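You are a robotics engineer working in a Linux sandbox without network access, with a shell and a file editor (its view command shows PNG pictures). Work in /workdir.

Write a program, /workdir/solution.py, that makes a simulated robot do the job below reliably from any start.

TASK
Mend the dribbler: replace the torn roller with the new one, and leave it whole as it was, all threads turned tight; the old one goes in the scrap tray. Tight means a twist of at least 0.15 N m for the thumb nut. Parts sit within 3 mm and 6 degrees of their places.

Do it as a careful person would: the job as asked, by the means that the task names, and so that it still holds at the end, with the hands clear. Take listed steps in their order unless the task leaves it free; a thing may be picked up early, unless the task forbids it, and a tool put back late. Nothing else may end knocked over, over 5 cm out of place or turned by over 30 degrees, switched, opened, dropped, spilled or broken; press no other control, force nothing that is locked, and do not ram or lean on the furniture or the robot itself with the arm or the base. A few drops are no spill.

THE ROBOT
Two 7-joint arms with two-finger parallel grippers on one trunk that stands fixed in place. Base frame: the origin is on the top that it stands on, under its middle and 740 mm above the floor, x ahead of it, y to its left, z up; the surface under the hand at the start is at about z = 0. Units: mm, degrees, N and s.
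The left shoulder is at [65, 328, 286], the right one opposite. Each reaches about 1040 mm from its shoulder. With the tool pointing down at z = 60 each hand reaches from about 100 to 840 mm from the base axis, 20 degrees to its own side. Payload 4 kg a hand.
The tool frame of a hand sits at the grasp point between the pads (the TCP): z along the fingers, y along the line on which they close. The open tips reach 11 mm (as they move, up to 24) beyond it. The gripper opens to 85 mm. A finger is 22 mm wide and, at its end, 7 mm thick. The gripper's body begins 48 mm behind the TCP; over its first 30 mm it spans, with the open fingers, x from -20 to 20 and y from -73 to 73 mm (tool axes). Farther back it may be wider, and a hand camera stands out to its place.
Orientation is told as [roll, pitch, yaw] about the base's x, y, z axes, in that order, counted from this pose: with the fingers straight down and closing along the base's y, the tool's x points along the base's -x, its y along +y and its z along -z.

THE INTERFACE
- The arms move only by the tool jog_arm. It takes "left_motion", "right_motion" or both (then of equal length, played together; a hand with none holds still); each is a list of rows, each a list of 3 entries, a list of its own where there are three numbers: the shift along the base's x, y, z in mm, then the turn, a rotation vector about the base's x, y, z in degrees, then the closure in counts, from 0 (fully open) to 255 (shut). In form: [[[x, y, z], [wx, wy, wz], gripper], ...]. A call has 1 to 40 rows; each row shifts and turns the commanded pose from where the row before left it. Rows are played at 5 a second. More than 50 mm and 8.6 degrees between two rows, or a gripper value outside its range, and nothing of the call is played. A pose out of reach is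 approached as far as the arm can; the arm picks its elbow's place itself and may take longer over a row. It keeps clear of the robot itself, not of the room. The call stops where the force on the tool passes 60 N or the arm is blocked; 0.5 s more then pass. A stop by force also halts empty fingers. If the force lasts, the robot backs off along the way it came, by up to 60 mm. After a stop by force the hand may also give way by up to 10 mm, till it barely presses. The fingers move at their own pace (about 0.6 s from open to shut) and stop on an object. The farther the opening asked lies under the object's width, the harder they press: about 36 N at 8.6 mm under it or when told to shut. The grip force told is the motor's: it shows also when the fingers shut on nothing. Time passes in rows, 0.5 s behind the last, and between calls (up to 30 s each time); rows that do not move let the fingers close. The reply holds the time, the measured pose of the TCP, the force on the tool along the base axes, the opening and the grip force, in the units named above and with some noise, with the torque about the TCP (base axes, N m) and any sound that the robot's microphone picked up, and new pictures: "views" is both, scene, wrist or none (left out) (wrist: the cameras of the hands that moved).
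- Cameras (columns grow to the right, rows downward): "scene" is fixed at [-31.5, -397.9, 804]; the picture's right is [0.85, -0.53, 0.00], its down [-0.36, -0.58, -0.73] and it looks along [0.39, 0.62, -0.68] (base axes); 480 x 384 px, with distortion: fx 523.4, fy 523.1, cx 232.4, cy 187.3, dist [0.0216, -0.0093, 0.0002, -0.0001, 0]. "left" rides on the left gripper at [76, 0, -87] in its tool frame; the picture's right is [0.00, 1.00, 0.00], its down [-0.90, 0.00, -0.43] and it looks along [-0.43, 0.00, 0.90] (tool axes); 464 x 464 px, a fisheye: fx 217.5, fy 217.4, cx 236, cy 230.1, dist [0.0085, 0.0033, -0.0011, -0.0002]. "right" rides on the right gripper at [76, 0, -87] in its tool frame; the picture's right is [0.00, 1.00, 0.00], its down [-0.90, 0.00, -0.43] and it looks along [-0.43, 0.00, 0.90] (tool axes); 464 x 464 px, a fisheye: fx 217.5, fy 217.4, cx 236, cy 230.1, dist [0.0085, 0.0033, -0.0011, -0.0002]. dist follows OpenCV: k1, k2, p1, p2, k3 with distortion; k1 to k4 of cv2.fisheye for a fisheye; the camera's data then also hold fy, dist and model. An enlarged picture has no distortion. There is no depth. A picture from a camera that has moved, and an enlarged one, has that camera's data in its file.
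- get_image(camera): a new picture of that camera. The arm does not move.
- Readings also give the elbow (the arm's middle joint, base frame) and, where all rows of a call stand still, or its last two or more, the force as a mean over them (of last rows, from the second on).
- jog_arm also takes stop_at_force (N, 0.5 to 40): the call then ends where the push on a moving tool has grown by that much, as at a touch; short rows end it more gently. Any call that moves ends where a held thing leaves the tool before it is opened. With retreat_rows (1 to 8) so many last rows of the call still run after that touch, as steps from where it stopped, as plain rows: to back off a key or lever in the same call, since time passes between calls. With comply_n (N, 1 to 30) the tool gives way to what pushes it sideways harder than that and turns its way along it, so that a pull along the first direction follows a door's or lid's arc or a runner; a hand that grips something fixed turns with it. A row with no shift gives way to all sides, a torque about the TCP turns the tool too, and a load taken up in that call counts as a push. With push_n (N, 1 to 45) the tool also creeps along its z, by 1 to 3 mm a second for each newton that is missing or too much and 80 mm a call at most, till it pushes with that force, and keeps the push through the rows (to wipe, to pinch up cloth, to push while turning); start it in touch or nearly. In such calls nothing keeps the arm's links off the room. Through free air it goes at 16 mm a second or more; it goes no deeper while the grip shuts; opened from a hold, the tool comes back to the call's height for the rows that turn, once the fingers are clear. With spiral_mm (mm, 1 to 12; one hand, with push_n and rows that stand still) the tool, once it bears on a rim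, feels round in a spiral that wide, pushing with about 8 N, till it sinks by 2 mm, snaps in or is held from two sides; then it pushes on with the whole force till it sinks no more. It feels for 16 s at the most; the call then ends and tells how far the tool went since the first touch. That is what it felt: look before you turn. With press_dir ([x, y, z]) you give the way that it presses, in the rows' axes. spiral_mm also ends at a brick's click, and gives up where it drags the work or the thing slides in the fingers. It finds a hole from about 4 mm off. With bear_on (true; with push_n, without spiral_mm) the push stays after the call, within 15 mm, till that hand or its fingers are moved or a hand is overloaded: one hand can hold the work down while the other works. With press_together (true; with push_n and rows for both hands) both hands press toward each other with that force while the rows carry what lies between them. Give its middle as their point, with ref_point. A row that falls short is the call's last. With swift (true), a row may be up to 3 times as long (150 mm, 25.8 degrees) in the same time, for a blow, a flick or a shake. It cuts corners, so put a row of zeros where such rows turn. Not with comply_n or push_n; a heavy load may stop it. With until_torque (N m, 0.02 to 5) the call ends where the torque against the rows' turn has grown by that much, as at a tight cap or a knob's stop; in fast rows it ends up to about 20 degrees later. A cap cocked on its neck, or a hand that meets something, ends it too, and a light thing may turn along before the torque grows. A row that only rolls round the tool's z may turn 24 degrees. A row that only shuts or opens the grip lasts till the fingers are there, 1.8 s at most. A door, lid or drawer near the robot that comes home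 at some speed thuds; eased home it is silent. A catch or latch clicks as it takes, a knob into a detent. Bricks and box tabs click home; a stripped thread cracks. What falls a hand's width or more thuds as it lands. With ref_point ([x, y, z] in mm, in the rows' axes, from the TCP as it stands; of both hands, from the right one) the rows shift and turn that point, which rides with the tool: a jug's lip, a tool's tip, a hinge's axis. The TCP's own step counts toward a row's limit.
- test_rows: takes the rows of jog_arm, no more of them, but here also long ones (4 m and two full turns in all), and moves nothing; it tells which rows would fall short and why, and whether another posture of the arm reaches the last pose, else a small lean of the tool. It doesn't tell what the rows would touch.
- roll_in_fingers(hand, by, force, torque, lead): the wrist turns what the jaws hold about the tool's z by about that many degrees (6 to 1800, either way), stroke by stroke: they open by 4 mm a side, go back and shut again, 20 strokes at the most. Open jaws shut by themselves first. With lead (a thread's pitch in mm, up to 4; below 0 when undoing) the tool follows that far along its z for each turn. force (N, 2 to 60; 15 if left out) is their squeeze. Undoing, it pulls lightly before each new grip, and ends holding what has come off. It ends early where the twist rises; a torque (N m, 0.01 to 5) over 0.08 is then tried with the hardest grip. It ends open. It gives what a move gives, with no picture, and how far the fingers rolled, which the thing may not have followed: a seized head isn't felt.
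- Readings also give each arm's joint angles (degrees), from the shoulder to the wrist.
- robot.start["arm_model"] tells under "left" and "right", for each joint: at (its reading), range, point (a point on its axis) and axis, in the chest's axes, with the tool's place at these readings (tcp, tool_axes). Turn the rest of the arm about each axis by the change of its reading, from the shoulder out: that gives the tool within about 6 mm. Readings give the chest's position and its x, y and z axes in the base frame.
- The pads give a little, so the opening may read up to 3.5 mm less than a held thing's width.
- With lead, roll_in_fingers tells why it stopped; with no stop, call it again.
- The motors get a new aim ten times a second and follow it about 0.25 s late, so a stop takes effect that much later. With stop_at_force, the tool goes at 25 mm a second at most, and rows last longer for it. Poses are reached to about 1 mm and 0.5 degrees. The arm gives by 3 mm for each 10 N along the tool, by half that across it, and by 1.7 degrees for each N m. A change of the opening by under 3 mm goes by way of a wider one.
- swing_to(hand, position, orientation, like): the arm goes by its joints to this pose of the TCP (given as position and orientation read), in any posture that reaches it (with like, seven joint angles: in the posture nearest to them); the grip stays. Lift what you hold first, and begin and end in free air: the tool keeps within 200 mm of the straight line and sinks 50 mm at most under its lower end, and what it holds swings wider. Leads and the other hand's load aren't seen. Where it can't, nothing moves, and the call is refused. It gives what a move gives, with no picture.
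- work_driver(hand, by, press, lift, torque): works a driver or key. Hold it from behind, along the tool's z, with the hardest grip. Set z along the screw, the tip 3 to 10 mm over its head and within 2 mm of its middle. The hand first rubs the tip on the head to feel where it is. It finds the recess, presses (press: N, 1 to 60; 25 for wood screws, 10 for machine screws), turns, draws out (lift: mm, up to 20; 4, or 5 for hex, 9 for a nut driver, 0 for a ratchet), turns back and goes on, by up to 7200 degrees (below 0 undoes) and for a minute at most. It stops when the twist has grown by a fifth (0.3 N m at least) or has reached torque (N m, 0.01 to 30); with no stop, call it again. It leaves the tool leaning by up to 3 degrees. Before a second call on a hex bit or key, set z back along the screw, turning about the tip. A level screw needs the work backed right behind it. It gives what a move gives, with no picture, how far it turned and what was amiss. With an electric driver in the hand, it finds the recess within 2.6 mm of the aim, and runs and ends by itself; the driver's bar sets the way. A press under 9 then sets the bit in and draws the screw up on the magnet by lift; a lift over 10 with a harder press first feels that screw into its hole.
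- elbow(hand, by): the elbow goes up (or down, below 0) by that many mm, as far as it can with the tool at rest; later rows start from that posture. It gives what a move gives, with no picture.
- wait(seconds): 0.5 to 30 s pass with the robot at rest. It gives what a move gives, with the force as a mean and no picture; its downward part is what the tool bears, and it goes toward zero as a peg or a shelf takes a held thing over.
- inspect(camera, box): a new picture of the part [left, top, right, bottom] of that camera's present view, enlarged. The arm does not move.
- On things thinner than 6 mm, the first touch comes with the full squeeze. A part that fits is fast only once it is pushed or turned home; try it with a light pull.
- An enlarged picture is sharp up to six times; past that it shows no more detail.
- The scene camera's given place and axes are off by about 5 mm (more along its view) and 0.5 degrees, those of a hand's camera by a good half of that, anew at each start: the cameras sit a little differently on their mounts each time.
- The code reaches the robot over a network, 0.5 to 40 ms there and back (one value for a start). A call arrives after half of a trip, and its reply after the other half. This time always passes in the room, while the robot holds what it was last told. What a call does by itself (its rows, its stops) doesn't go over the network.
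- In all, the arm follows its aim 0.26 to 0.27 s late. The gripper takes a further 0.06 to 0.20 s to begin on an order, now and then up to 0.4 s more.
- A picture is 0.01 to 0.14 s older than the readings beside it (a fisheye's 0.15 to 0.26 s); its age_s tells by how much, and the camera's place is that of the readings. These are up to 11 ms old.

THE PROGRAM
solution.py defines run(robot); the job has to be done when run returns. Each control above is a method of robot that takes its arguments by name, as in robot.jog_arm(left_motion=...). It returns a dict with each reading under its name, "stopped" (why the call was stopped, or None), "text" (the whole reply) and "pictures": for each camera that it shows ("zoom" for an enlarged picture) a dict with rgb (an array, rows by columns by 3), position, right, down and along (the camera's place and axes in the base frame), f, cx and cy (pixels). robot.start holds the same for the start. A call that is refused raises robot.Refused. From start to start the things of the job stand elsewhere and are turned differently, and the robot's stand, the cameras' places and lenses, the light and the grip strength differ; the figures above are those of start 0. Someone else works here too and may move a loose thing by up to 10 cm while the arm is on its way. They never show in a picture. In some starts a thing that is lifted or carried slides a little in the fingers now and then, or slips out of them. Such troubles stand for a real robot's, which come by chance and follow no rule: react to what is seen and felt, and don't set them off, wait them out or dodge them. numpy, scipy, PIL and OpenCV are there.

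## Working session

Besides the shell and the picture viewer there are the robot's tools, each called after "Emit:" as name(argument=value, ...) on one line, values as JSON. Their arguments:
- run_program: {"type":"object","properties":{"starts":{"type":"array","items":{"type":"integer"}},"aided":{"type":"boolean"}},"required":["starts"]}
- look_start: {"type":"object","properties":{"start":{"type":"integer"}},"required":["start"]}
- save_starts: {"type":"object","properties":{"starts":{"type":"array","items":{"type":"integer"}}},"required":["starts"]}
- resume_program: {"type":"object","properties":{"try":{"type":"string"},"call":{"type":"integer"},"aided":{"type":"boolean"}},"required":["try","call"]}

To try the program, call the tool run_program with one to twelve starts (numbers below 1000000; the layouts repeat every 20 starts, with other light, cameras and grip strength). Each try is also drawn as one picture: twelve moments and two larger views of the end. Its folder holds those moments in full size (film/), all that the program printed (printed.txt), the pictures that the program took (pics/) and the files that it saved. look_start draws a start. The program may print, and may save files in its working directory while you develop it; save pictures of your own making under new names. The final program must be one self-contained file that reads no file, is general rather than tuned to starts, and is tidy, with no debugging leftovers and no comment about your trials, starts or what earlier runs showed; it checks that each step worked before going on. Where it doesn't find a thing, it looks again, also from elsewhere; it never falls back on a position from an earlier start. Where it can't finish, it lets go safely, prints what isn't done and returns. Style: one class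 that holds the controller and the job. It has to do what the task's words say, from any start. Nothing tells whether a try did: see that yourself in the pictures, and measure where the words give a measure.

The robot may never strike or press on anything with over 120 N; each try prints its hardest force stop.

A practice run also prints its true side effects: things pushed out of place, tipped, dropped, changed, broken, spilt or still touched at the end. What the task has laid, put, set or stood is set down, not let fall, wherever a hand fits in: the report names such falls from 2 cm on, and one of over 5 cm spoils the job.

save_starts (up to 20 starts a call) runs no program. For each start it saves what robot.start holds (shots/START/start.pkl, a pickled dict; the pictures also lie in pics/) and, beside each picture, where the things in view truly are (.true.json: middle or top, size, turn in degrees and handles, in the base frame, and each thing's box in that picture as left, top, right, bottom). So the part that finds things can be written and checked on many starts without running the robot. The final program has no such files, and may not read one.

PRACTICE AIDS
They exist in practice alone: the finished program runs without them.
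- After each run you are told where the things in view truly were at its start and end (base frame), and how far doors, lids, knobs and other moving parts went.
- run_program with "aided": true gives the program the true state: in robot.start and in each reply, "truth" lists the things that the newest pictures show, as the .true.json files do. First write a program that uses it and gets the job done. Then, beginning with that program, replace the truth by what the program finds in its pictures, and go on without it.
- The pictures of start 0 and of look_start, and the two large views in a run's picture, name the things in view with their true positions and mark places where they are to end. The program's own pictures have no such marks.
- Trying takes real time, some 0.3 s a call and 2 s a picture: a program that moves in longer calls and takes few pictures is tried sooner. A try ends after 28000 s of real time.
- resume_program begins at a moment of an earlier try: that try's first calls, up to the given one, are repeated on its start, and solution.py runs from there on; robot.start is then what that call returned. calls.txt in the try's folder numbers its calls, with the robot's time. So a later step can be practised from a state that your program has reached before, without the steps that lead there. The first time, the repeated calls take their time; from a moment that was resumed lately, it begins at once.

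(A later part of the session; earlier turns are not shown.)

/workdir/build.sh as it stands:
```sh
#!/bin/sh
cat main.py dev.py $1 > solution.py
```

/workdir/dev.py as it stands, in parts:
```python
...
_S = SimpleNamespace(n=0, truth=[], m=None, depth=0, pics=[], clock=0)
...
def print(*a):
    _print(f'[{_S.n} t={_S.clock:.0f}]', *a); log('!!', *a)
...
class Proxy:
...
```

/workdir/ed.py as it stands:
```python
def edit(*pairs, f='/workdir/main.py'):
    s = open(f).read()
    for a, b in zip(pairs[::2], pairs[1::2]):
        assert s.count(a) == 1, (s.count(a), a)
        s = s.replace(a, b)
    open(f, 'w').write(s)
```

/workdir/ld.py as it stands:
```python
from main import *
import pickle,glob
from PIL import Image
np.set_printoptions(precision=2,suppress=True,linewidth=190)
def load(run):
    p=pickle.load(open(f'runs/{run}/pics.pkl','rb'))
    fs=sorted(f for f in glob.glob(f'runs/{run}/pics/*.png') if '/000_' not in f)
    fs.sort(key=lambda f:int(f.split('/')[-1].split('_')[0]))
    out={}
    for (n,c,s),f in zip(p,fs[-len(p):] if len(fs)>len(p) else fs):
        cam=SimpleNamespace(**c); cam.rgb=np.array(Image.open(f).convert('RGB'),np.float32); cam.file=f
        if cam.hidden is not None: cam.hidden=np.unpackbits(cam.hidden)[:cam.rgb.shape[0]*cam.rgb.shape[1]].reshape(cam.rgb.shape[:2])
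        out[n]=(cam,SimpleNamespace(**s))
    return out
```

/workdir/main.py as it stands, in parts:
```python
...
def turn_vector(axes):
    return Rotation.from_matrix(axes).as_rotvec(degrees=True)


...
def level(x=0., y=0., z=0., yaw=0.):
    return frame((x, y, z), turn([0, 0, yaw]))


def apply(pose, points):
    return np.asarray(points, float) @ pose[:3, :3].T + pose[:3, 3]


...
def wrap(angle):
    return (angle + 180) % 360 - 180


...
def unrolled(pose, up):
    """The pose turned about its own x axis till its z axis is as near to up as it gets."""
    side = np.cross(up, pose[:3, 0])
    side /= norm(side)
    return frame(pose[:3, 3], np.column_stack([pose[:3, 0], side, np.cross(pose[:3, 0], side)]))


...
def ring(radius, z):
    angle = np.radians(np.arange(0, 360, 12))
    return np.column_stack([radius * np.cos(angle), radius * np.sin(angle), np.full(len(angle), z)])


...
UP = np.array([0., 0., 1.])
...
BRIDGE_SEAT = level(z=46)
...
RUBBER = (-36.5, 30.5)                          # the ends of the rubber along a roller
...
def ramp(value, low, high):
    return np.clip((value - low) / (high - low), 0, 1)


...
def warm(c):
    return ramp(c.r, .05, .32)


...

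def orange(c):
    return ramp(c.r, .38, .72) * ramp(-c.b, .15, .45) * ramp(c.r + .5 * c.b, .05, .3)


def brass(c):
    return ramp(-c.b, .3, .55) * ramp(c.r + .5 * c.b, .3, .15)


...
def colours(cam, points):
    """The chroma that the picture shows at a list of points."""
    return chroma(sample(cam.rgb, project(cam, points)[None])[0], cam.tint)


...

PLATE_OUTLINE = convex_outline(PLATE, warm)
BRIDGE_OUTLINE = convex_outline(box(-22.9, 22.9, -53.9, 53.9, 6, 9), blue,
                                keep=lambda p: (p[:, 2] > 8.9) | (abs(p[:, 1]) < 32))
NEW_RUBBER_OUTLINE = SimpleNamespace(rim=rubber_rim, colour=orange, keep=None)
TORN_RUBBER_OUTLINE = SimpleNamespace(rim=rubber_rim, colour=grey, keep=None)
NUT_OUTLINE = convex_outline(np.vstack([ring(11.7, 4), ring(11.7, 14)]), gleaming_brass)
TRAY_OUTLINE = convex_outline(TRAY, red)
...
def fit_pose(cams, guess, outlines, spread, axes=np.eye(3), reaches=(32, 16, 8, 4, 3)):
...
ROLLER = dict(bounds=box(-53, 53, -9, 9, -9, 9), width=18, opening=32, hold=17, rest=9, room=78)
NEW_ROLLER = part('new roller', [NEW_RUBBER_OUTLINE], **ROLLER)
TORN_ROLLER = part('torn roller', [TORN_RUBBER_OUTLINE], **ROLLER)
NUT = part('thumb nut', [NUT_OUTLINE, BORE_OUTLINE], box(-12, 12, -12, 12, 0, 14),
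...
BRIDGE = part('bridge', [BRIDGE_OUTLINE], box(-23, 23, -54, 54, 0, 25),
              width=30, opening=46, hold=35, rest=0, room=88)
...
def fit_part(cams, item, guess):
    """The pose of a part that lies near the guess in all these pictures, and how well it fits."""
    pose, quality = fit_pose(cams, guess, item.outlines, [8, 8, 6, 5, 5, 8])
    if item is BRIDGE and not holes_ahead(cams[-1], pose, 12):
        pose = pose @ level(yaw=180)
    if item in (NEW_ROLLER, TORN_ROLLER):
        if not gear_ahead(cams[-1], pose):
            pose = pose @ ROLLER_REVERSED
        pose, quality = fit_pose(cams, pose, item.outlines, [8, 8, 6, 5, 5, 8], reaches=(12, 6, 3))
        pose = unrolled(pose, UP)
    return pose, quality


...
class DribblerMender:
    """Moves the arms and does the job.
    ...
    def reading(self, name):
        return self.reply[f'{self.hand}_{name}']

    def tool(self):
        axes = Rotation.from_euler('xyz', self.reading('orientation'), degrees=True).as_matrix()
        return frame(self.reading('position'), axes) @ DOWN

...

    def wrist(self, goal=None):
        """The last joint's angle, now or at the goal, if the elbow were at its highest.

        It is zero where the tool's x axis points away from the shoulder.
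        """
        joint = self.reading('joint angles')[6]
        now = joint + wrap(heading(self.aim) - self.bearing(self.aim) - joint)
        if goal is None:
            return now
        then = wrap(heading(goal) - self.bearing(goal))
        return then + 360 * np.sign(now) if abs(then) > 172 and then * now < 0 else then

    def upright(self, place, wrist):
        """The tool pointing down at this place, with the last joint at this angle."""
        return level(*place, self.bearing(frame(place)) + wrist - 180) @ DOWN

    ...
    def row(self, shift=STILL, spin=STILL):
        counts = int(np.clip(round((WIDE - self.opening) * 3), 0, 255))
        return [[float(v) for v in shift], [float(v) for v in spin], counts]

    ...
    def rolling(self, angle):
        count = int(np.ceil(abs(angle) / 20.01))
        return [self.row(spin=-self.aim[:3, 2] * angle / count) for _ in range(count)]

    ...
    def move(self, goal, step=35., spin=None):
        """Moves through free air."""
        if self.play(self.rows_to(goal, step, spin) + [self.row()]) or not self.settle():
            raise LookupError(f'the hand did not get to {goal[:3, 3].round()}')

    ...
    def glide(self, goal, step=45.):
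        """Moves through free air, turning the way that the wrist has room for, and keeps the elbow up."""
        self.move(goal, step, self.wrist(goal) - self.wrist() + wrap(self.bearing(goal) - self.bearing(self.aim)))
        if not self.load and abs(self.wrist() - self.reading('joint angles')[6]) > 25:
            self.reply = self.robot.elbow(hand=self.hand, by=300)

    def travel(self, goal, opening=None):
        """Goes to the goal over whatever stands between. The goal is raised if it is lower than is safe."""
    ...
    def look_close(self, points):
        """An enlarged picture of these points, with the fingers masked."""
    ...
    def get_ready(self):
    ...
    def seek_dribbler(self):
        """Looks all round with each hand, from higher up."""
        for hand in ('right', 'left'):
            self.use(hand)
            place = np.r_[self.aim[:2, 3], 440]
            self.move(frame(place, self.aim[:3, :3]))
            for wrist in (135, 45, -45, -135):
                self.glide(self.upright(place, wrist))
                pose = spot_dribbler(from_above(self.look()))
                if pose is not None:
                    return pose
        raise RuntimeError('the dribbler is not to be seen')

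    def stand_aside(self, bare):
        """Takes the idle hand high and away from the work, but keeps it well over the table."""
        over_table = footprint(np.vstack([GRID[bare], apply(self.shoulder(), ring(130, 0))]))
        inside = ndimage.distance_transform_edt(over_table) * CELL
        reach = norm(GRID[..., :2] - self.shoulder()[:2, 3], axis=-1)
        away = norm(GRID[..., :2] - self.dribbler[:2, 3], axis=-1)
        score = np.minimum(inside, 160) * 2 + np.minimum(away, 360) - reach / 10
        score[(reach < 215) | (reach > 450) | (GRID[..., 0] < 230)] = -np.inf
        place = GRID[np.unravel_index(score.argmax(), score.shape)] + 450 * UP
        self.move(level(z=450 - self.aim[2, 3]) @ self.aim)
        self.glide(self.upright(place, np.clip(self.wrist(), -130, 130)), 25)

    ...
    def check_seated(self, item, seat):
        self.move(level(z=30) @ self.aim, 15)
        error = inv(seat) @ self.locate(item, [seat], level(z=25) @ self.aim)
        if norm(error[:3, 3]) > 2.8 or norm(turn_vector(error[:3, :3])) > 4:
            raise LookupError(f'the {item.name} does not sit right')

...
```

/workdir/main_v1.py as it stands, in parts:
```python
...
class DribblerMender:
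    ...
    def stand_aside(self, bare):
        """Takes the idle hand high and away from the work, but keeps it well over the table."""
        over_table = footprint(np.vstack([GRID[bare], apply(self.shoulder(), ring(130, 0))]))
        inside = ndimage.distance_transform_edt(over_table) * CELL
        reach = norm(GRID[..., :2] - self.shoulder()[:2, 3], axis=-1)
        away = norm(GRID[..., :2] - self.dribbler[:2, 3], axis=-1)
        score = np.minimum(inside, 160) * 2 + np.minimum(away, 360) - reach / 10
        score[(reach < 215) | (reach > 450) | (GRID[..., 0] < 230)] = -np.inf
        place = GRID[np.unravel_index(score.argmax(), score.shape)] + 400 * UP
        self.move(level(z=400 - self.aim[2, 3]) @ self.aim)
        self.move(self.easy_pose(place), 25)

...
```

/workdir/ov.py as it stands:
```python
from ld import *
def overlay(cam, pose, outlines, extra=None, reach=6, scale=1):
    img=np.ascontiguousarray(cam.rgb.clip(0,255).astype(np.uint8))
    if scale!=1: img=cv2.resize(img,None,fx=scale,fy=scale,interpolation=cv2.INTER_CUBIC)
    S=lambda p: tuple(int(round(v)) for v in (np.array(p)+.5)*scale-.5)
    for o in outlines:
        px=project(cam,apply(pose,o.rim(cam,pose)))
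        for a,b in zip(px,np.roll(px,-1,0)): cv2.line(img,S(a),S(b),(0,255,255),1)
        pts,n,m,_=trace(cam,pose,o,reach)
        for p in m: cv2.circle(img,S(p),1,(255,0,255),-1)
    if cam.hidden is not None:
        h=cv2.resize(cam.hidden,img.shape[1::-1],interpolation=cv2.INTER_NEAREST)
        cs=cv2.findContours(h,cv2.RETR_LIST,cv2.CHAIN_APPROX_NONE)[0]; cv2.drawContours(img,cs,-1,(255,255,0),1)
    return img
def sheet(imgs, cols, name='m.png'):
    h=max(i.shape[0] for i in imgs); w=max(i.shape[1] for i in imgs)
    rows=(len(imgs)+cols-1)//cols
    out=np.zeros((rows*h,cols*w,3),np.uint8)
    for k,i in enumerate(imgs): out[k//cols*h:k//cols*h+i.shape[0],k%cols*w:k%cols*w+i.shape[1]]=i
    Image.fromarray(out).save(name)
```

View /workdir/m.png

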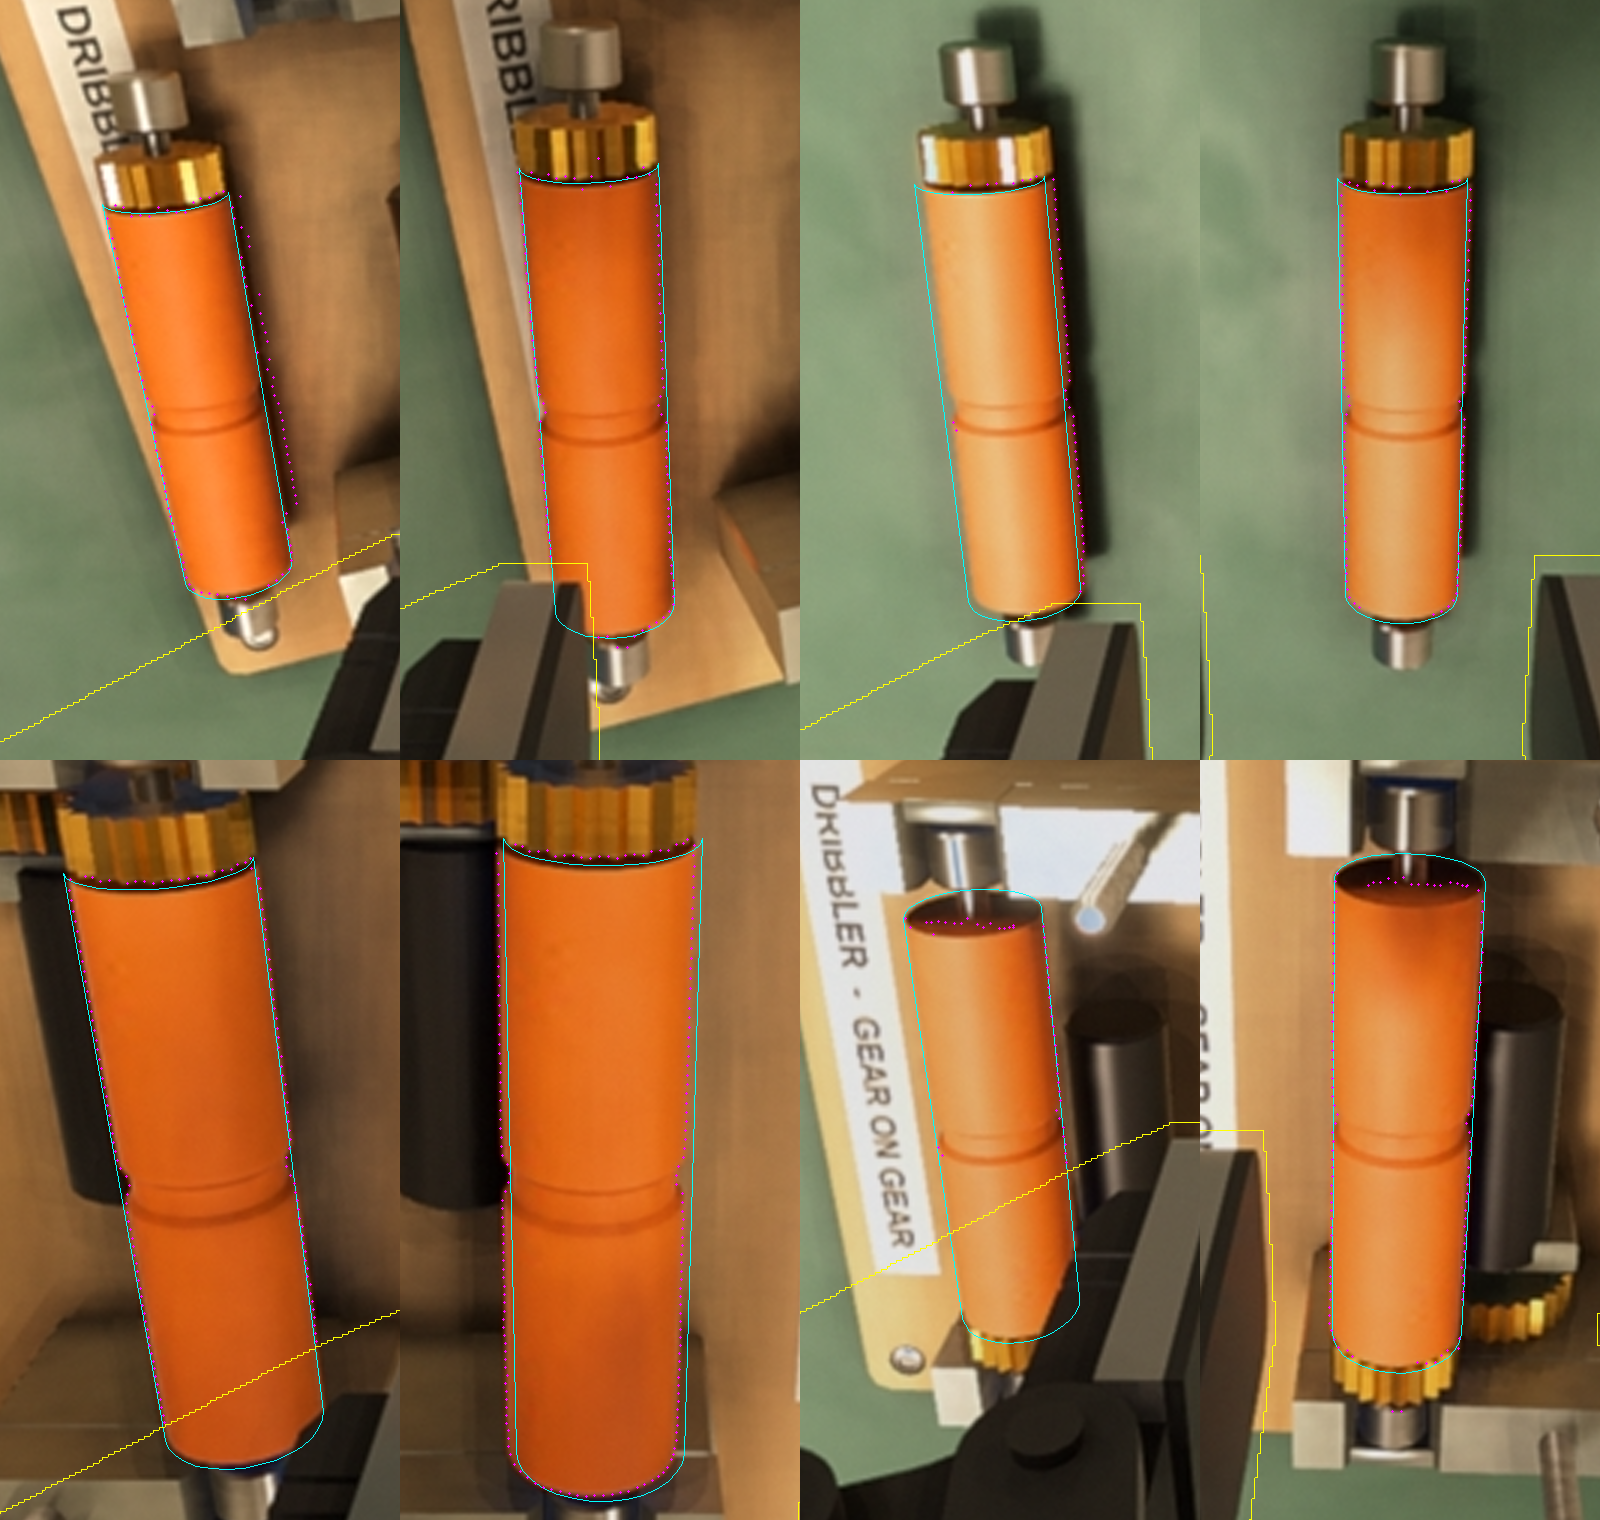

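```bash
cd /workdir && sed -n 318,345p runs/013_start10/log.txt | cut -c1-220; head -12 runs/013_start12/log.txt | cut -c1-250; python3 -c "
import pickle
for k in (0,2):
  s=pickle.load(open(f'shots/{k}/start.pkl','rb'))
  for h in ('left','right'): print(s['arm_model'][h]['axis'][6], s['arm_model'][h]['tool_axes'])"
cat > t12.py <<'EOF'
from ov import *
imgs=[]
for run in ('013_start10','013_start3'):
    d=load(run)
    for n,(cam,s) in d.items():
        if s.load=='new roller' and cam.hidden is not None:
            print(run,n)
            imgs.append(overlay(cam,s.tool@s.held,[NEW_RUBBER_OUTLINE],reach=12))
sheet(imgs,3)
EOF
python3 t12.py
```

```text
   > measure_load
    #201 inspect {'camera': 'right', 'box': [140, 159, 333, 352]}
       fit [ 2.86 -0.03 -0.78  0.   -4.85 -0.37] 0.79
    held [ 2.78 -0.03 16.05] [ 0.   -4.7  -0.21] world [348.97 103.45 100.45] [ -0.    -4.8  -89.79]
       TRUTH new roller [349.0, 104.0, 101.0] -90.0 8
   #202 396 5r  [350.5, 96.6, 71.9] [0.0, 4.8, -90.2] F [0.4, 0.7, -0.1] M [0.0, 0.04, 0.01] w 18.1 j7 24.5 ez 600 
   = [349.02  95.94  55.77] [ -0.01   4.7  -90.29]
  #203 399 12r {'stop_at_force': 3.0} [349.5, 96.0, 57.5] [0.0, 4.8, -90.2] F [0.3, -0.7, -0.4] M [-0.01, -0.02, 0.0] w 17.8 j7 24.2 ez 592 stopped in row 12 (right hand): the force on the tool changed by as much as was 
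  #204 400 1r  [349.5, 96.0, 57.5] [0.0, 4.8, -90.2] F [-0.18, -0.09, -0.24] M [-0.01, 0.02, 0.0] w 32.7 j7 24.2 ez 592 
  > check_seated new roller [349.   100.02  40.  ] [  0.     0.   -90.07]
   #205 402 3r  [350.2, 96.6, 86.9] [0.0, 4.8, -90.2] F [0.0, 0.5, 0.0] M [0.02, -0.03, 0.01] w 32.7 j7 24.8 ez 602 
   > locate new roller . [349.64  96.12 112.38] [  0.    4.8 -90.2]
    #206 403 3r  [349.0, 96.4, 114.9] [0.0, 4.8, -90.2] F [-0.1, 0.3, -0.4] M [0.0, 0.01, 0.0] w 32.7 j7 25.2 ez 618 
    #207 404 3r  [402.6, 96.9, 115.2] [-0.1, 4.8, -90.2] F [-0.1, 1.4, 0.7] M [-0.03, 0.0, -0.01] w 32.7 j7 30.5 ez 601 
    #208 inspect {'camera': 'right', 'box': [95, 151, 247, 303]}
    #209 405 3r  [349.2, 95.5, 115.7] [0.0, 4.8, -90.2] F [-0.2, 0.0, 0.1] M [0.01, 0.01, -0.01] w 32.7 j7 25.2 ez 616 
    #210 inspect {'camera': 'right', 'box': [158, 148, 313, 302]}
       fit [ 0.21 -1.87 -0.67  0.24 -0.4  -0.07] 0.84
       fit [ 0.   -0.   -0.03  0.07 -1.05 -0.01] 0.86
    = [349.22  98.14  39.3 ] [ -0.     0.31 -90.14]
       TRUTH new roller [349.0, 101.0, 40.0] -90.0 11
 > seat_bridge
  > fetch bridge [360. 100.  46.] [ 0.    0.   -0.07]
   > survey 40 -50 0
    #211 409 13r  [399.0, 50.9, 331.0] [-0.1, -0.2, 0.0] F [0.5, -0.5, 0.5] M [0.0, 0.0, 0.01] w 85.4 j7 115.1 ez 638 
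    #212 get_image {'camera': 'right'}
   > spot_part . bridge [349.55  96.   115.94] [  0.    4.8 -90.2]
    = [149.89 189.92   0.  ] [  0.   0. 180.]
 > stand_aside [..]
  #1 2 4r  [458.4, 20.6, 449.3] [-0.1, -0.1, 0.1] F [0.1, 0.8, -0.4] M [-0.02, -0.01, -0.05] w 85.2 j7 138.0 ez 648 
  #2 6 13r  [253.0, 169.0, 451.1] [0.9, -0.5, -76.0] F [0.4, -0.5, 0.4] M [0.01, 0.02, -0.07] w 85.2 j7 174.0 ez 653 stopped in row 12 (left hand): the arm was blocked (upper arm on something outside); the commanded pose is now
 !! Stopped: the hand did not get to [232. 202. 450.]. Not done: find the dribbler; take the first nut off; take the second nut off; take the bridge off; put the torn roller in the scrap tray; seat the new roller; put the bridge back; screw the first
 > let_go
  #3 7 1r  [253.1, 168.9, 451.2] [0.8, -0.5, -76.0] F [-0.09, 0.3, 0.23] M [0.0, 0.0, 0.0] w 85.2 j7 174.0 ez 653 
  #4 8 2r  [253.1, 168.9, 451.2] [0.8, -0.5, -76.0] F [-0.15, -0.04, 0.05] M [0.01, -0.04, -0.04] w 85.2 j7 174.0 ez 654 
 !! end
[0.0, 0.0001, -1.0] [[-1.0, 0.0, 0.0], [0.0, 1.0, 0.0001], [0.0, 0.0001, -1.0]]
[-0.0002, -0.0001, 1.0] [[-1.0, 0.0, -0.0002], [0.0, 1.0, 0.0001], [0.0002, 0.0001, -1.0]]
[0.0002, -0.0001, -1.0] [[-1.0, -0.0004, -0.0002], [-0.0004, 1.0, -0.0001], [0.0002, -0.0001, -1.0]]
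[-0.0014, 0.0008, 1.0] [[-1.0, -0.0011, -0.0014], [-0.0011, 1.0, -0.0008], [0.0014, -0.0008, -1.0]]
013_start10 156
013_start10 176
013_start10 201
013_start3 160
013_start3 180
```

View /workdir/m.png

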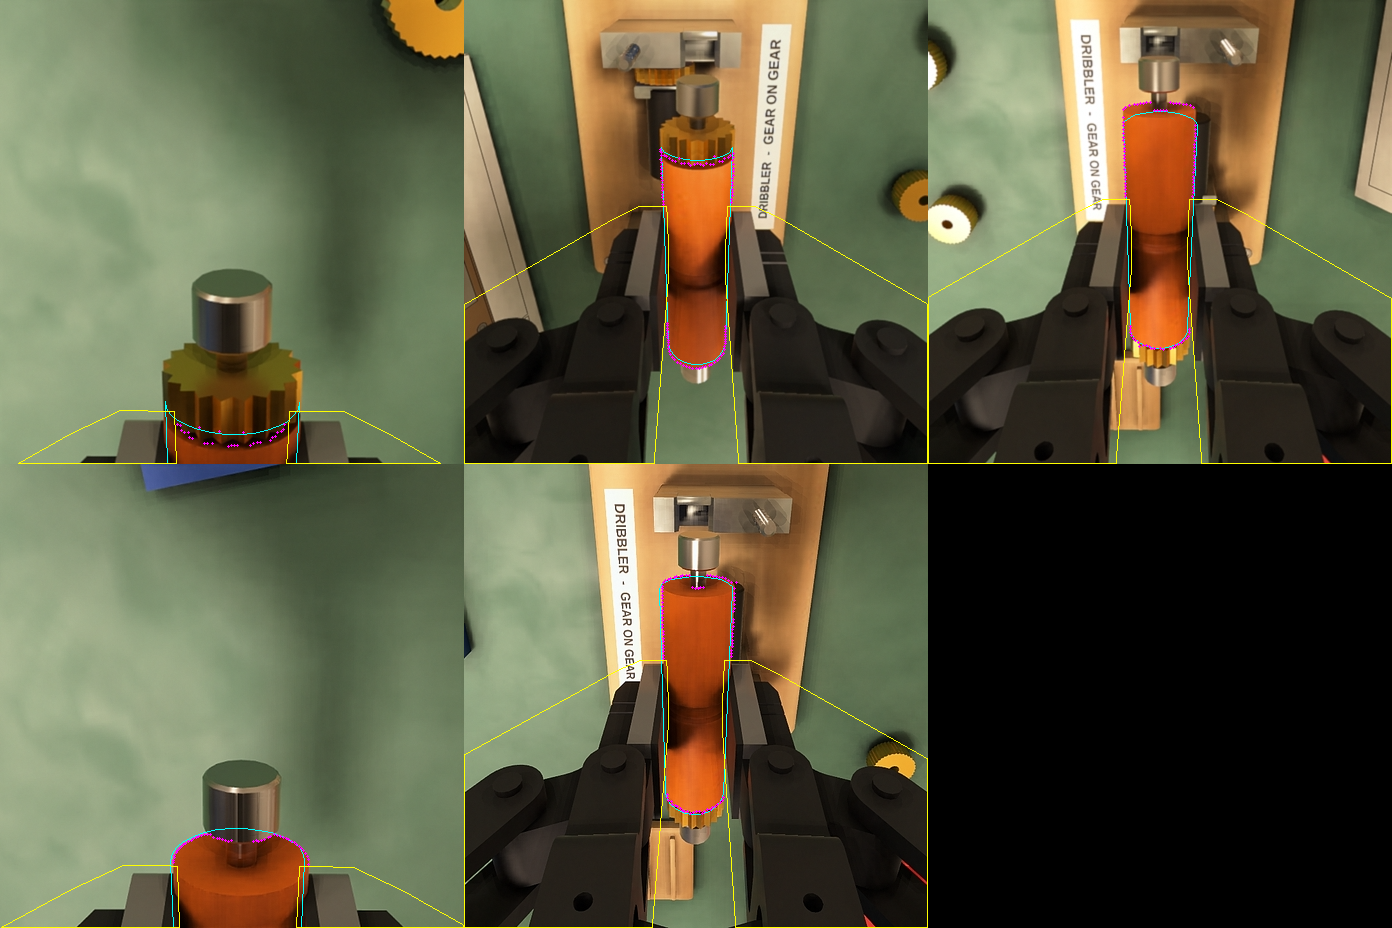

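```bash
cd /workdir && cat > e1.py <<'EOF'
from ed import edit
edit('''        joint = self.reading('joint angles')[6]
        now = joint + wrap(''','''        joint = self.last_joint()
        now = joint + wrap(''',
'''    def wrist(self, goal=None):''','''    def last_joint(self):
        """The last joint's angle, counted anticlockwise from above for either arm."""
        arm = self.robot.start['arm_model'][self.hand]
        return -np.sign(np.dot(arm['axis'][6], arm['tool_axes'][2])) * self.reading('joint angles')[6]

    def wrist(self, goal=None):''',
'''abs(self.wrist() - self.reading('joint angles')[6]) > 25''','''abs(self.wrist() - self.last_joint()) > 25''',
'''self.row(spin=-self.aim[:3, 2] * angle / count)''','''self.row(spin=UP * angle / count)''',
'''np.r_[self.aim[:2, 3], 440]''','''np.r_[self.aim[:2, 3], 400]''',
'''+ 450 * UP
        self.move(level(z=450 - self.aim[2, 3]) @ self.aim)
        self.glide(self.upright(place, np.clip(self.wrist(), -130, 130)), 25)''','''+ 400 * UP
        self.move(level(z=400 - self.aim[2, 3]) @ self.aim)
        self.glide(self.upright(place, np.clip(self.wrist(), -140, 140)), 25)''',
f='main.py')
EOF
python3 e1.py; cat > t14.py <<'EOF'
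from ov import *
import main
def bright(c): return ramp(c.light, 3.9, 4.6)
def rubber(c): return (orange(c) + warm(c)) * .6 * bright(c)
def orange2(c): return orange(c) * bright(c)
cases={'013_start10':[((145,147),level(320,86,18,83.8)),((165,167),level(189.7,-20.3,9,83.8)),((184,186),level(349,99.3,40,-90)),((190,192),level(349,99.3,40,-90)),((208,210),level(349,100.5,40,-90))]}
d3=load('013_start3'); print(sorted(d3))
EOF
python3 t14.py; grep -n "inspect" runs/013_start3/log.txt | sed -n 10,24p | cut -c1-80
```

```text
[5, 7, 9, 11, 13, 15, 17, 19, 60, 68, 104, 112, 114, 116, 119, 125, 132, 139, 144, 147, 149, 151, 154, 160, 167, 169, 171, 174, 180, 189, 191, 193, 195, 197, 200, 206, 213, 215, 217, 219, 221, 224, 230, 286, 288, 290, 293, 299]
146:   #116 inspect {'camera': 'right', 'box': [121, 125, 322, 326]}
155:  #119 inspect {'camera': 'right', 'box': [140, 140, 322, 321]}
166:  #125 inspect {'camera': 'right', 'box': [181, 144, 297, 260]}
187:  #139 inspect {'camera': 'right', 'box': [135, 107, 330, 302]}
194:  #144 inspect {'camera': 'right', 'box': [171, 163, 301, 293]}
207:    #149 inspect {'camera': 'right', 'box': [83, 160, 248, 326]}
209:    #151 inspect {'camera': 'right', 'box': [143, 159, 311, 327]}
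218:   #154 inspect {'camera': 'right', 'box': [163, 177, 313, 327]}
229:   #160 inspect {'camera': 'right', 'box': [182, 152, 288, 258]}
246:    #169 inspect {'camera': 'right', 'box': [92, 136, 265, 309]}
248:    #171 inspect {'camera': 'right', 'box': [166, 141, 345, 320]}
257:   #174 inspect {'camera': 'right', 'box': [153, 145, 316, 308]}
267:    #180 inspect {'camera': 'right', 'box': [140, 157, 333, 351]}
282:    #189 inspect {'camera': 'right', 'box': [95, 148, 246, 299]}
284:    #191 inspect {'camera': 'right', 'box': [162, 145, 315, 298]}
```

```bash
cd /workdir && cat > t14.py <<'EOF'
from ov import *
import main
def bright(c): return ramp(c.light, 3.9, 4.6)
def rubber(c): return (orange(c) + warm(c)) * .6 * bright(c)
def orange2(c): return orange(c) * bright(c)
def rubber3(c): return np.maximum(orange(c), .55*warm(c)) * bright(c)
cases={'013_start10':[((145,147),level(320,86,18,83.8)),((165,167),level(189.7,-20.3,9,83.8)),((184,186),level(349,99.3,40,-90)),((190,192),level(349,99.3,40,-90)),((208,210),level(349,100.5,40,-90))],
'013_start3':[((149,151),level(425,90,9,-101)),((169,171),level(193,-10,9,-101)),((189,191),level(349,100.7,40,-90))]}
O=lambda col,keep=None: SimpleNamespace(rim=rubber_rim,colour=col,keep=keep)
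k=lambda p: p[:,0]>RUBBER[0]
rng=np.random.default_rng(0)
for run,cs in cases.items():
    d=load(run)
    for ns,pose in cs:
        cams=[d[n][0] for n in ns]
        print(run,ns)
        for name,o1,o2 in (('orange',O(orange),O(orange)),('orange2',O(orange2),O(orange2)),('rubber',O(rubber),O(rubber)),('o2+rubber',O(orange2),O(rubber)),('keep',O(rubber,k),O(rubber,k))):
            s=''
            for off in ((3,-2,-4,2),(-3,3,5,-2)):
                g=level(*off[:3])@pose@level(yaw=off[3])
                p,q=fit_pose(cams,g,[o1],[8,8,6,5,5,8])
                p,q=fit_pose(cams,p,[o2],[8,8,6,5,5,8],reaches=(12,6,3))
                e=inv(pose)@unrolled(p,UP)
                s+=f' {e[:3,3]} {turn_vector(e[:3,:3])[1:]} {q:.2f} |'
            print(f'  {name:10}',s)
EOF
python3 t14.py
```

```text
013_start10 (145, 147)
  orange      [-0.17  0.02 -1.71] [1.36 0.04] 0.76 | [-0.31  0.01 -1.77] [ 1.08 -0.04] 0.78 |
  orange2     [-0.32  0.12 -1.15] [0.22 0.08] 0.91 | [-0.05  0.11 -1.42] [1.02 0.02] 0.88 |
  rubber      [ 8.5   0.15 -1.23] [ 1.94 -0.05] 0.76 | [ 8.46  0.15 -1.22] [ 1.91 -0.04] 0.77 |
  o2+rubber   [-0.33  0.14 -1.09] [0.27 0.1 ] 0.87 | [-0.51  0.13 -1.15] [0.02 0.09] 0.87 |
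  keep        [ 8.81  0.14 -1.21] [ 1.41 -0.06] 0.81 | [ 8.76  0.15 -1.22] [ 1.43 -0.04] 0.82 |
013_start10 (165, 167)
  orange      [-0.2   0.   -3.12] [ 1.94 -0.01] 0.69 | [-0.23  0.   -3.12] [ 1.87 -0.01] 0.69 |
  orange2     [-0.54  0.02 -3.03] [ 1.19 -0.13] 0.65 | [-0.24  0.01 -2.95] [ 1.71 -0.04] 0.67 |
  rubber      [-0.08 -0.02 -2.62] [ 0.81 -0.13] 0.86 | [-0.08 -0.02 -2.61] [ 0.78 -0.14] 0.87 |
  o2+rubber   [ 0.01 -0.02 -2.6 ] [ 0.91 -0.1 ] 0.87 | [-0.08 -0.01 -2.62] [ 0.75 -0.14] 0.87 |
  keep        [ 0.61 -0.03 -2.63] [-0.24 -0.37] 0.90 | [ 0.59 -0.02 -2.63] [-0.27 -0.38] 0.90 |
013_start10 (184, 186)
  orange      [-0.44  0.77 -2.8 ] [ 1.3  -0.02] 0.98 | [-0.43  0.76 -2.75] [1.28 0.  ] 0.98 |
  orange2     [-0.56  0.75 -2.78] [ 1.49 -0.03] 0.94 | [-0.6   0.77 -2.96] [1.58 0.01] 0.93 |
  rubber      [ 6.18  0.77 -3.04] [-0.07 -0.21] 0.84 | [-1.38  0.79 -3.02] [ 0.21 -0.16] 0.85 |
  o2+rubber   [-1.34  0.79 -2.98] [ 0.23 -0.15] 0.86 | [-1.37  0.79 -3.02] [ 0.22 -0.17] 0.86 |
  keep        [ 6.24  0.75 -2.87] [-0.23 -0.24] 0.90 | [-0.07  0.78 -2.98] [-0.14 -0.19] 0.85 |
013_start10 (190, 192)
  orange      [ 3.48 -0.21 -1.81] [ 6.23 -0.43] 0.73 | [ 3.47 -0.21 -1.84] [ 6.47 -0.44] 0.73 |
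  orange2     [ 3.96 -0.23 -2.03] [ 6.37 -0.36] 0.74 | [ 3.91 -0.23 -2.03] [ 6.41 -0.37] 0.74 |
  rubber      [ 4.09 -0.17  0.47] [-1.75 -0.16] 0.73 | [ 4.08 -0.17  0.5 ] [-1.92 -0.16] 0.73 |
  o2+rubber   [ 4.13 -0.16  0.5 ] [-1.75 -0.17] 0.72 | [ 4.23 -0.17 -0.56] [ 0.97 -0.21] 0.70 |
  keep        [-0.17 -0.15 -0.36] [ 0.49 -0.17] 0.73 | [ 6.33 -0.19 -0.62] [ 0.98 -0.22] 0.72 |
013_start10 (208, 210)
  orange      [ 2.35  0.22 -0.7 ] [ 0.29 -0.13] 0.85 | [ 2.36  0.22 -0.71] [ 0.32 -0.14] 0.85 |
  orange2     [ 2.35  0.22 -0.72] [ 0.28 -0.13] 0.86 | [ 2.36  0.22 -0.72] [ 0.28 -0.13] 0.86 |
  rubber      [ 2.52  0.23 -1.44] [ 2.21 -0.13] 0.66 | [ 2.49  0.23 -1.44] [ 2.31 -0.13] 0.66 |
  o2+rubber   [ 2.49  0.24 -1.04] [ 1.28 -0.1 ] 0.67 | [ 2.48  0.24 -1.11] [ 1.4 -0.1] 0.66 |
  keep        [ 6.8   0.23 -1.33] [ 1.81 -0.12] 0.66 | [ 0.39  0.24 -1.15] [ 1.87 -0.11] 0.69 |
013_start3 (149, 151)
  orange      [ 1.24 -0.24 -2.  ] [-0.28 -0.17] 0.96 | [ 1.2  -0.25 -2.06] [-0.19 -0.17] 0.96 |
  orange2     [ 1.32 -0.29 -2.04] [ 0.05 -0.24] 0.93 | [ 1.31 -0.29 -2.04] [ 0.08 -0.23] 0.93 |
  rubber      [ 1.48 -0.28 -2.15] [-0.04 -0.23] 0.91 | [ 1.49 -0.28 -2.14] [-0.1  -0.23] 0.91 |
  o2+rubber   [ 1.47 -0.27 -2.14] [-0.03 -0.23] 0.91 | [ 1.48 -0.28 -2.14] [-0.04 -0.23] 0.91 |
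  keep        [ 1.16 -0.26 -2.04] [-0.46 -0.19] 0.98 | [ 1.15 -0.26 -2.07] [-0.41 -0.19] 0.98 |
013_start3 (169, 171)
  orange      [ 0.83 -0.16 -0.21] [ 1.26 -0.39] 0.73 | [ 0.87 -0.16 -0.23] [ 1.3  -0.39] 0.74 |
  orange2     [ 0.85 -0.17 -0.04] [ 1.47 -0.42] 0.71 | [ 0.84 -0.17 -0.01] [ 1.45 -0.42] 0.71 |
  rubber      [ 1.05 -0.13  0.12] [ 0.   -0.28] 0.86 | [ 0.92 -0.13  0.13] [-0.   -0.29] 0.85 |
  o2+rubber   [ 0.88 -0.14  0.08] [ 0.19 -0.35] 0.86 | [ 1.01 -0.13  0.13] [-0.   -0.28] 0.86 |
  keep        [ 0.19 -0.14  0.06] [-0.06 -0.29] 0.91 | [ 0.15 -0.13  0.12] [-0.02 -0.31] 0.91 |
013_start3 (189, 191)
  orange      [ 3.06 -0.21 -0.09] [0.  0.1] 0.80 | [ 2.98 -0.21 -0.1 ] [0.04 0.1 ] 0.80 |
  orange2     [ 2.93 -0.22 -0.12] [0.08 0.08] 0.81 | [ 3.03 -0.21 -0.1 ] [0.02 0.09] 0.80 |
  rubber      [ 2.82 -0.18  0.05] [-0.13  0.13] 0.74 | [ 2.82 -0.18  0.05] [-0.15  0.14] 0.75 |
  o2+rubber   [ 2.82 -0.18  0.05] [-0.13  0.13] 0.74 | [ 2.82 -0.18  0.05] [-0.13  0.13] 0.74 |
  keep        [ 5.85 -0.19 -0.06] [0.23 0.08] 0.75 | [-0.5  -0.19 -0.02] [-0.    0.13] 0.77 |
```

```bash
cd /workdir && python3 - <<'EOF'
import re
s=open('t14.py').read()
s=s.replace("def rubber(c): return (orange(c) + warm(c)) * .6 * bright(c)","def rubber(c): return (orange(c) + .55*warm(c)) * bright(c)")
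s=s.replace("(('orange',O(orange),O(orange)),('orange2',O(orange2),O(orange2)),('rubber',O(rubber),O(rubber)),('o2+rubber',O(orange2),O(rubber)),('keep',O(rubber,k),O(rubber,k)))","(('orange2',O(orange2),O(orange2)),('rubber',O(rubber),O(rubber)),('keep',O(orange2,k),O(orange2,k)))")
open('t14.py','w').write(s)
EOF
python3 t14.py
```

```text
013_start10 (145, 147)
  orange2     [-0.32  0.12 -1.15] [0.22 0.08] 0.91 | [-0.05  0.11 -1.42] [1.02 0.02] 0.88 |
  rubber      [ 8.41  0.14 -1.17] [ 1.7  -0.07] 0.77 | [-0.38  0.13 -1.12] [-0.03  0.09] 0.91 |
  keep        [-0.32  0.13 -1.05] [0.75 0.03] 0.92 | [-0.56  0.12 -1.11] [0.57 0.05] 0.91 |
013_start10 (165, 167)
  orange2     [-0.54  0.02 -3.03] [ 1.19 -0.13] 0.65 | [-0.24  0.01 -2.95] [ 1.71 -0.04] 0.67 |
  rubber      [-0.26 -0.03 -2.58] [ 0.4  -0.21] 0.88 | [-0.32 -0.03 -2.59] [ 0.34 -0.23] 0.88 |
  keep        [ 0.5   0.03 -3.12] [-0.3  -0.34] 0.70 | [ 0.39  0.03 -3.15] [-0.34 -0.37] 0.69 |
013_start10 (184, 186)
  orange2     [-0.56  0.75 -2.78] [ 1.49 -0.03] 0.94 | [-0.6   0.77 -2.96] [1.58 0.01] 0.93 |
  rubber      [ 6.18  0.73 -2.68] [-0.01 -0.18] 0.85 | [-1.35  0.8  -3.05] [ 0.33 -0.12] 0.88 |
  keep        [-0.    0.75 -2.69] [-0.07 -0.2 ] 0.92 | [-0.06  0.78 -2.96] [-0.01 -0.18] 0.94 |
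013_start10 (190, 192)
  orange2     [ 3.96 -0.23 -2.03] [ 6.37 -0.36] 0.74 | [ 3.91 -0.23 -2.03] [ 6.41 -0.37] 0.74 |
  rubber      [ 3.84 -0.2  -1.95] [ 6.58 -0.31] 0.76 | [ 3.83 -0.2  -1.93] [ 6.53 -0.31] 0.76 |
  keep        [-0.53 -0.17 -0.42] [-0.05 -0.15] 0.77 | [-0.58 -0.17 -0.42] [ 0.07 -0.14] 0.77 |
013_start10 (208, 210)
  orange2     [ 2.35  0.22 -0.72] [ 0.28 -0.13] 0.86 | [ 2.36  0.22 -0.72] [ 0.28 -0.13] 0.86 |
  rubber      [ 2.38  0.23 -0.7 ] [ 0.26 -0.12] 0.87 | [ 2.35  0.23 -0.69] [ 0.25 -0.12] 0.87 |
  keep        [-0.17  0.22 -0.69] [ 0.28 -0.14] 0.92 | [-0.17  0.22 -0.69] [ 0.28 -0.14] 0.92 |
013_start3 (149, 151)
  orange2     [ 1.32 -0.29 -2.04] [ 0.05 -0.24] 0.93 | [ 1.31 -0.29 -2.04] [ 0.08 -0.23] 0.93 |
  rubber      [ 1.36 -0.27 -2.16] [-0.02 -0.21] 0.95 | [ 1.31 -0.27 -2.15] [ 0.03 -0.23] 0.94 |
  keep        [ 1.07 -0.26 -1.91] [-0.45 -0.18] 0.99 | [ 0.99 -0.26 -1.9 ] [-0.47 -0.18] 1.00 |
013_start3 (169, 171)
  orange2     [ 0.85 -0.17 -0.04] [ 1.47 -0.42] 0.71 | [ 0.84 -0.17 -0.01] [ 1.45 -0.42] 0.71 |
  rubber      [ 0.81 -0.16  0.06] [ 0.58 -0.4 ] 0.87 | [ 0.81 -0.16  0.07] [ 0.56 -0.4 ] 0.87 |
  keep        [ 0.01 -0.13  0.32] [-0.03 -0.28] 0.73 | [-0.03 -0.12  0.35] [-0.15 -0.28] 0.73 |
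013_start3 (189, 191)
  orange2     [ 2.93 -0.22 -0.12] [0.08 0.08] 0.81 | [ 3.03 -0.21 -0.1 ] [0.02 0.09] 0.80 |
  rubber      [ 2.88 -0.19 -0.  ] [-0.13  0.13] 0.86 | [ 2.85 -0.19 -0.  ] [-0.12  0.13] 0.85 |
  keep        [-0.38 -0.22 -0.1 ] [0.02 0.09] 0.92 | [-0.36 -0.23 -0.11] [0.01 0.09] 0.92 |
```

```bash
cd /workdir && cat > e1.py <<'EOF'
from ed import edit
edit('''def orange(c):
    return ramp(c.r, .38, .72) * ramp(-c.b, .15, .45) * ramp(c.r + .5 * c.b, .05, .3)
''','''def orange(c):
    return ramp(c.r, .38, .72) * ramp(-c.b, .15, .45) * ramp(c.r + .5 * c.b, .05, .3) * ramp(c.light, 3.9, 4.6)


def gleaming_orange(c):
    return orange(c) + .55 * warm(c) * ramp(c.light, 3.9, 4.6)
''',
'''PLATE_OUTLINE = convex''','''def rubber_outlines(sides, ends):
    """The two sides of a roller's rubber, its end at the gear and its plain end, by their colours."""
    return [SimpleNamespace(rim=rubber_rim, colour=sides, keep=lambda p: (p[:, 0] > RUBBER[0]) & (p[:, 0] < RUBBER[1])),
            SimpleNamespace(rim=rubber_rim, colour=ends, keep=lambda p: p[:, 0] >= RUBBER[1]),
            SimpleNamespace(rim=rubber_rim, colour=ends, keep=lambda p: p[:, 0] <= RUBBER[0])]


PLATE_OUTLINE = convex''',
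'''NEW_RUBBER_OUTLINE = SimpleNamespace(rim=rubber_rim, colour=orange, keep=None)
TORN_RUBBER_OUTLINE = SimpleNamespace(rim=rubber_rim, colour=grey, keep=None)
''','',
'''[NEW_RUBBER_OUTLINE], **ROLLER''','''rubber_outlines(gleaming_orange, orange), **ROLLER''',
'''[TORN_RUBBER_OUTLINE], **ROLLER''','''rubber_outlines(grey, grey), **ROLLER''',
'''        pose, quality = fit_pose(cams, pose, item.outlines, [8, 8, 6, 5, 5, 8], reaches=(12, 6, 3))''',
'''        pose, quality = fit_pose(cams, pose, item.outlines[:2], [8, 8, 6, 5, 5, 8], reaches=(20, 12, 6, 3))''',
'''        if norm(error[:3, 3]) > 2.8 or norm(turn_vector(error[:3, :3])) > 4:''','''        if norm(error[:3, 3]) > 4.5 or norm(turn_vector(error[:3, :3])) > 4:''',
'ring(11.7, 4), ring(11.7, 14)','ring(11.6, 4), ring(11.6, 14)',
f='main.py')
EOF
python3 e1.py; cat > t14.py <<'EOF'
from ov import *
cases={'013_start10':[((145,147),level(320,86,18,83.8)),((165,167),level(189.7,-20.3,9,83.8)),((184,186),level(349,99.3,40,-90)),((190,192),level(349,99.3,40,-90)),((208,210),level(349,100.5,40,-90))],
'013_start3':[((149,151),level(425,90,9,-101)),((169,171),level(193,-10,9,-101)),((189,191),level(349,100.7,40,-90))]}
for run,cs in cases.items():
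    d=load(run)
    for ns,pose in cs:
        cams=[d[n][0] for n in ns]
        s=''
        for off in ((3,-2,-4,2),(-3,3,5,-2),(2,2,-6,182)):
            g=level(*off[:3])@pose@level(yaw=off[3])
            p,q=fit_part(cams,NEW_ROLLER,g)
            e=inv(pose)@p
            s+=f' {e[:3,3]} {turn_vector(e[:3,:3])[1:]} {q:.2f} |'
        print(ns,s)
    for n,(cam,s) in d.items():
        if s.load=='new roller' and cam.hidden is not None:
            print('held',n,s.held[:3,3],[ (lambda r:((inv(s.tool)@r[0])[:3,3],round(r[1],2)))(fit_pose([cam], s.tool@level(dx) @ s.held, NEW_ROLLER.outlines, [5, .4, 1.5, .1, 3, .4], s.tool[:3, :3])) for dx in (0,4,-4)])
EOF
python3 t14.py
cat > tw1.py <<'EOF'

def run(robot):
    m = _S.m = DribblerMender(Proxy(robot))
    m.get_ready()
    seat = m.dribbler @ BRIDGE_SEAT
    for wrist in (120, 20):
      over = m.upright(seat[:3,3] + 70*UP, wrist)
      for side in (55, 0, -55, 0):
        m.travel(over @ level(y=side), 46)
        for k in range(3):
            cam = m.look_close(apply(seat, BRIDGE.bounds))
            pose, q = fit_pose([cam], seat, BRIDGE.outlines, [4, 4, .01, .01, .01, 3], reaches=(8,4,3))
            print(side, k, (inv(over) @ m.tool())[:3,3], m.reading('orientation'), (inv(over) @ pose)[:2,3], round(q,2))
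            if k < 2: m.reply = m.robot.wait(seconds=.5)
EOF
./build.sh tw1.py
```

```text
(145, 147)  [-0.22  0.13 -1.02] [0.73 0.07] 0.91 | [-0.2   0.13 -1.  ] [0.74 0.05] 0.92 | [-6.18  0.13 -0.96] [  -0.   -179.94] 0.96 |
(165, 167)  [ 0.57 -0.03 -2.6 ] [-0.29 -0.38] 0.91 | [ 0.6  -0.03 -2.62] [-0.29 -0.37] 0.92 | [ 0.6  -0.03 -2.63] [-0.29 -0.37] 0.92 |
(184, 186)  [-0.05  0.79 -3.07] [-0.07 -0.19] 0.94 | [-0.03  0.76 -2.76] [-0.03 -0.19] 0.93 | [-0.05  0.79 -3.05] [-0.06 -0.18] 0.94 |
(190, 192)  [-0.34 -0.16 -0.4 ] [ 0.47 -0.19] 0.77 | [-0.5  -0.16 -0.39] [ 0.43 -0.18] 0.77 | [-0.68 -0.16 -0.31] [-0.28 -0.14] 0.77 |
(208, 210)  [-0.25  0.24 -0.67] [ 0.27 -0.13] 0.92 | [-0.25  0.24 -0.67] [ 0.27 -0.13] 0.92 | [-0.25  0.23 -0.67] [ 0.27 -0.13] 0.92 |
held 156 [-15.43   0.    19.51] [(array([-17.04,   0.31,  19.71]), np.float64(0.97)), (array([-18.17,   3.08,  21.24]), np.float64(0.28)), (array([-17.35,   0.32,  19.85]), np.float64(0.97))]
held 176 [-0.22  0.   20.52] [(array([ 0.01, -0.01, 18.53]), np.float64(0.84)), (array([ 0.04, -0.02, 18.47]), np.float64(0.84)), (array([-0.02, -0.02, 18.52]), np.float64(0.84))]
held 201 [-0.08  0.   16.83] [(array([ 2.8 , -0.02, 15.98]), np.float64(0.81)), (array([ 2.8 , -0.02, 15.98]), np.float64(0.81)), (array([ 2.8 , -0.02, 15.99]), np.float64(0.81))]
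(149, 151)  [ 1.09 -0.26 -2.03] [-0.35 -0.18] 1.00 | [ 1.   -0.26 -2.  ] [-0.39 -0.18] 0.99 | [ 1.03 -0.25 -2.02] [-0.43 -0.16] 1.00 |
(169, 171)  [-0.01 -0.12  0.2 ] [ 0.09 -0.31] 0.92 | [ 0.01 -0.12  0.18] [ 0.11 -0.32] 0.92 | [-0.02 -0.12  0.2 ] [ 0.07 -0.31] 0.92 |
(189, 191)  [-0.5  -0.21 -0.05] [-0.04  0.11] 0.93 | [-0.4  -0.21 -0.06] [-0.   0.1] 0.92 | [-0.56 -0.21 -0.05] [-0.06  0.11] 0.93 |
held 160 [-22.68   0.    20.32] [(array([-22.15,   0.33,  18.7 ]), np.float64(0.62)), (array([-23.37,   0.34,  19.71]), np.float64(0.44)), (array([-30.  ,   1.07,  21.15]), np.float64(0.18))]
held 180 [-1.06  0.   15.99] [(array([-0.62,  0.4 , 16.31]), np.float64(0.77)), (array([-0.62,  0.4 , 16.29]), np.float64(0.78)), (array([-0.63,  0.4 , 16.31]), np.float64(0.76))]
```

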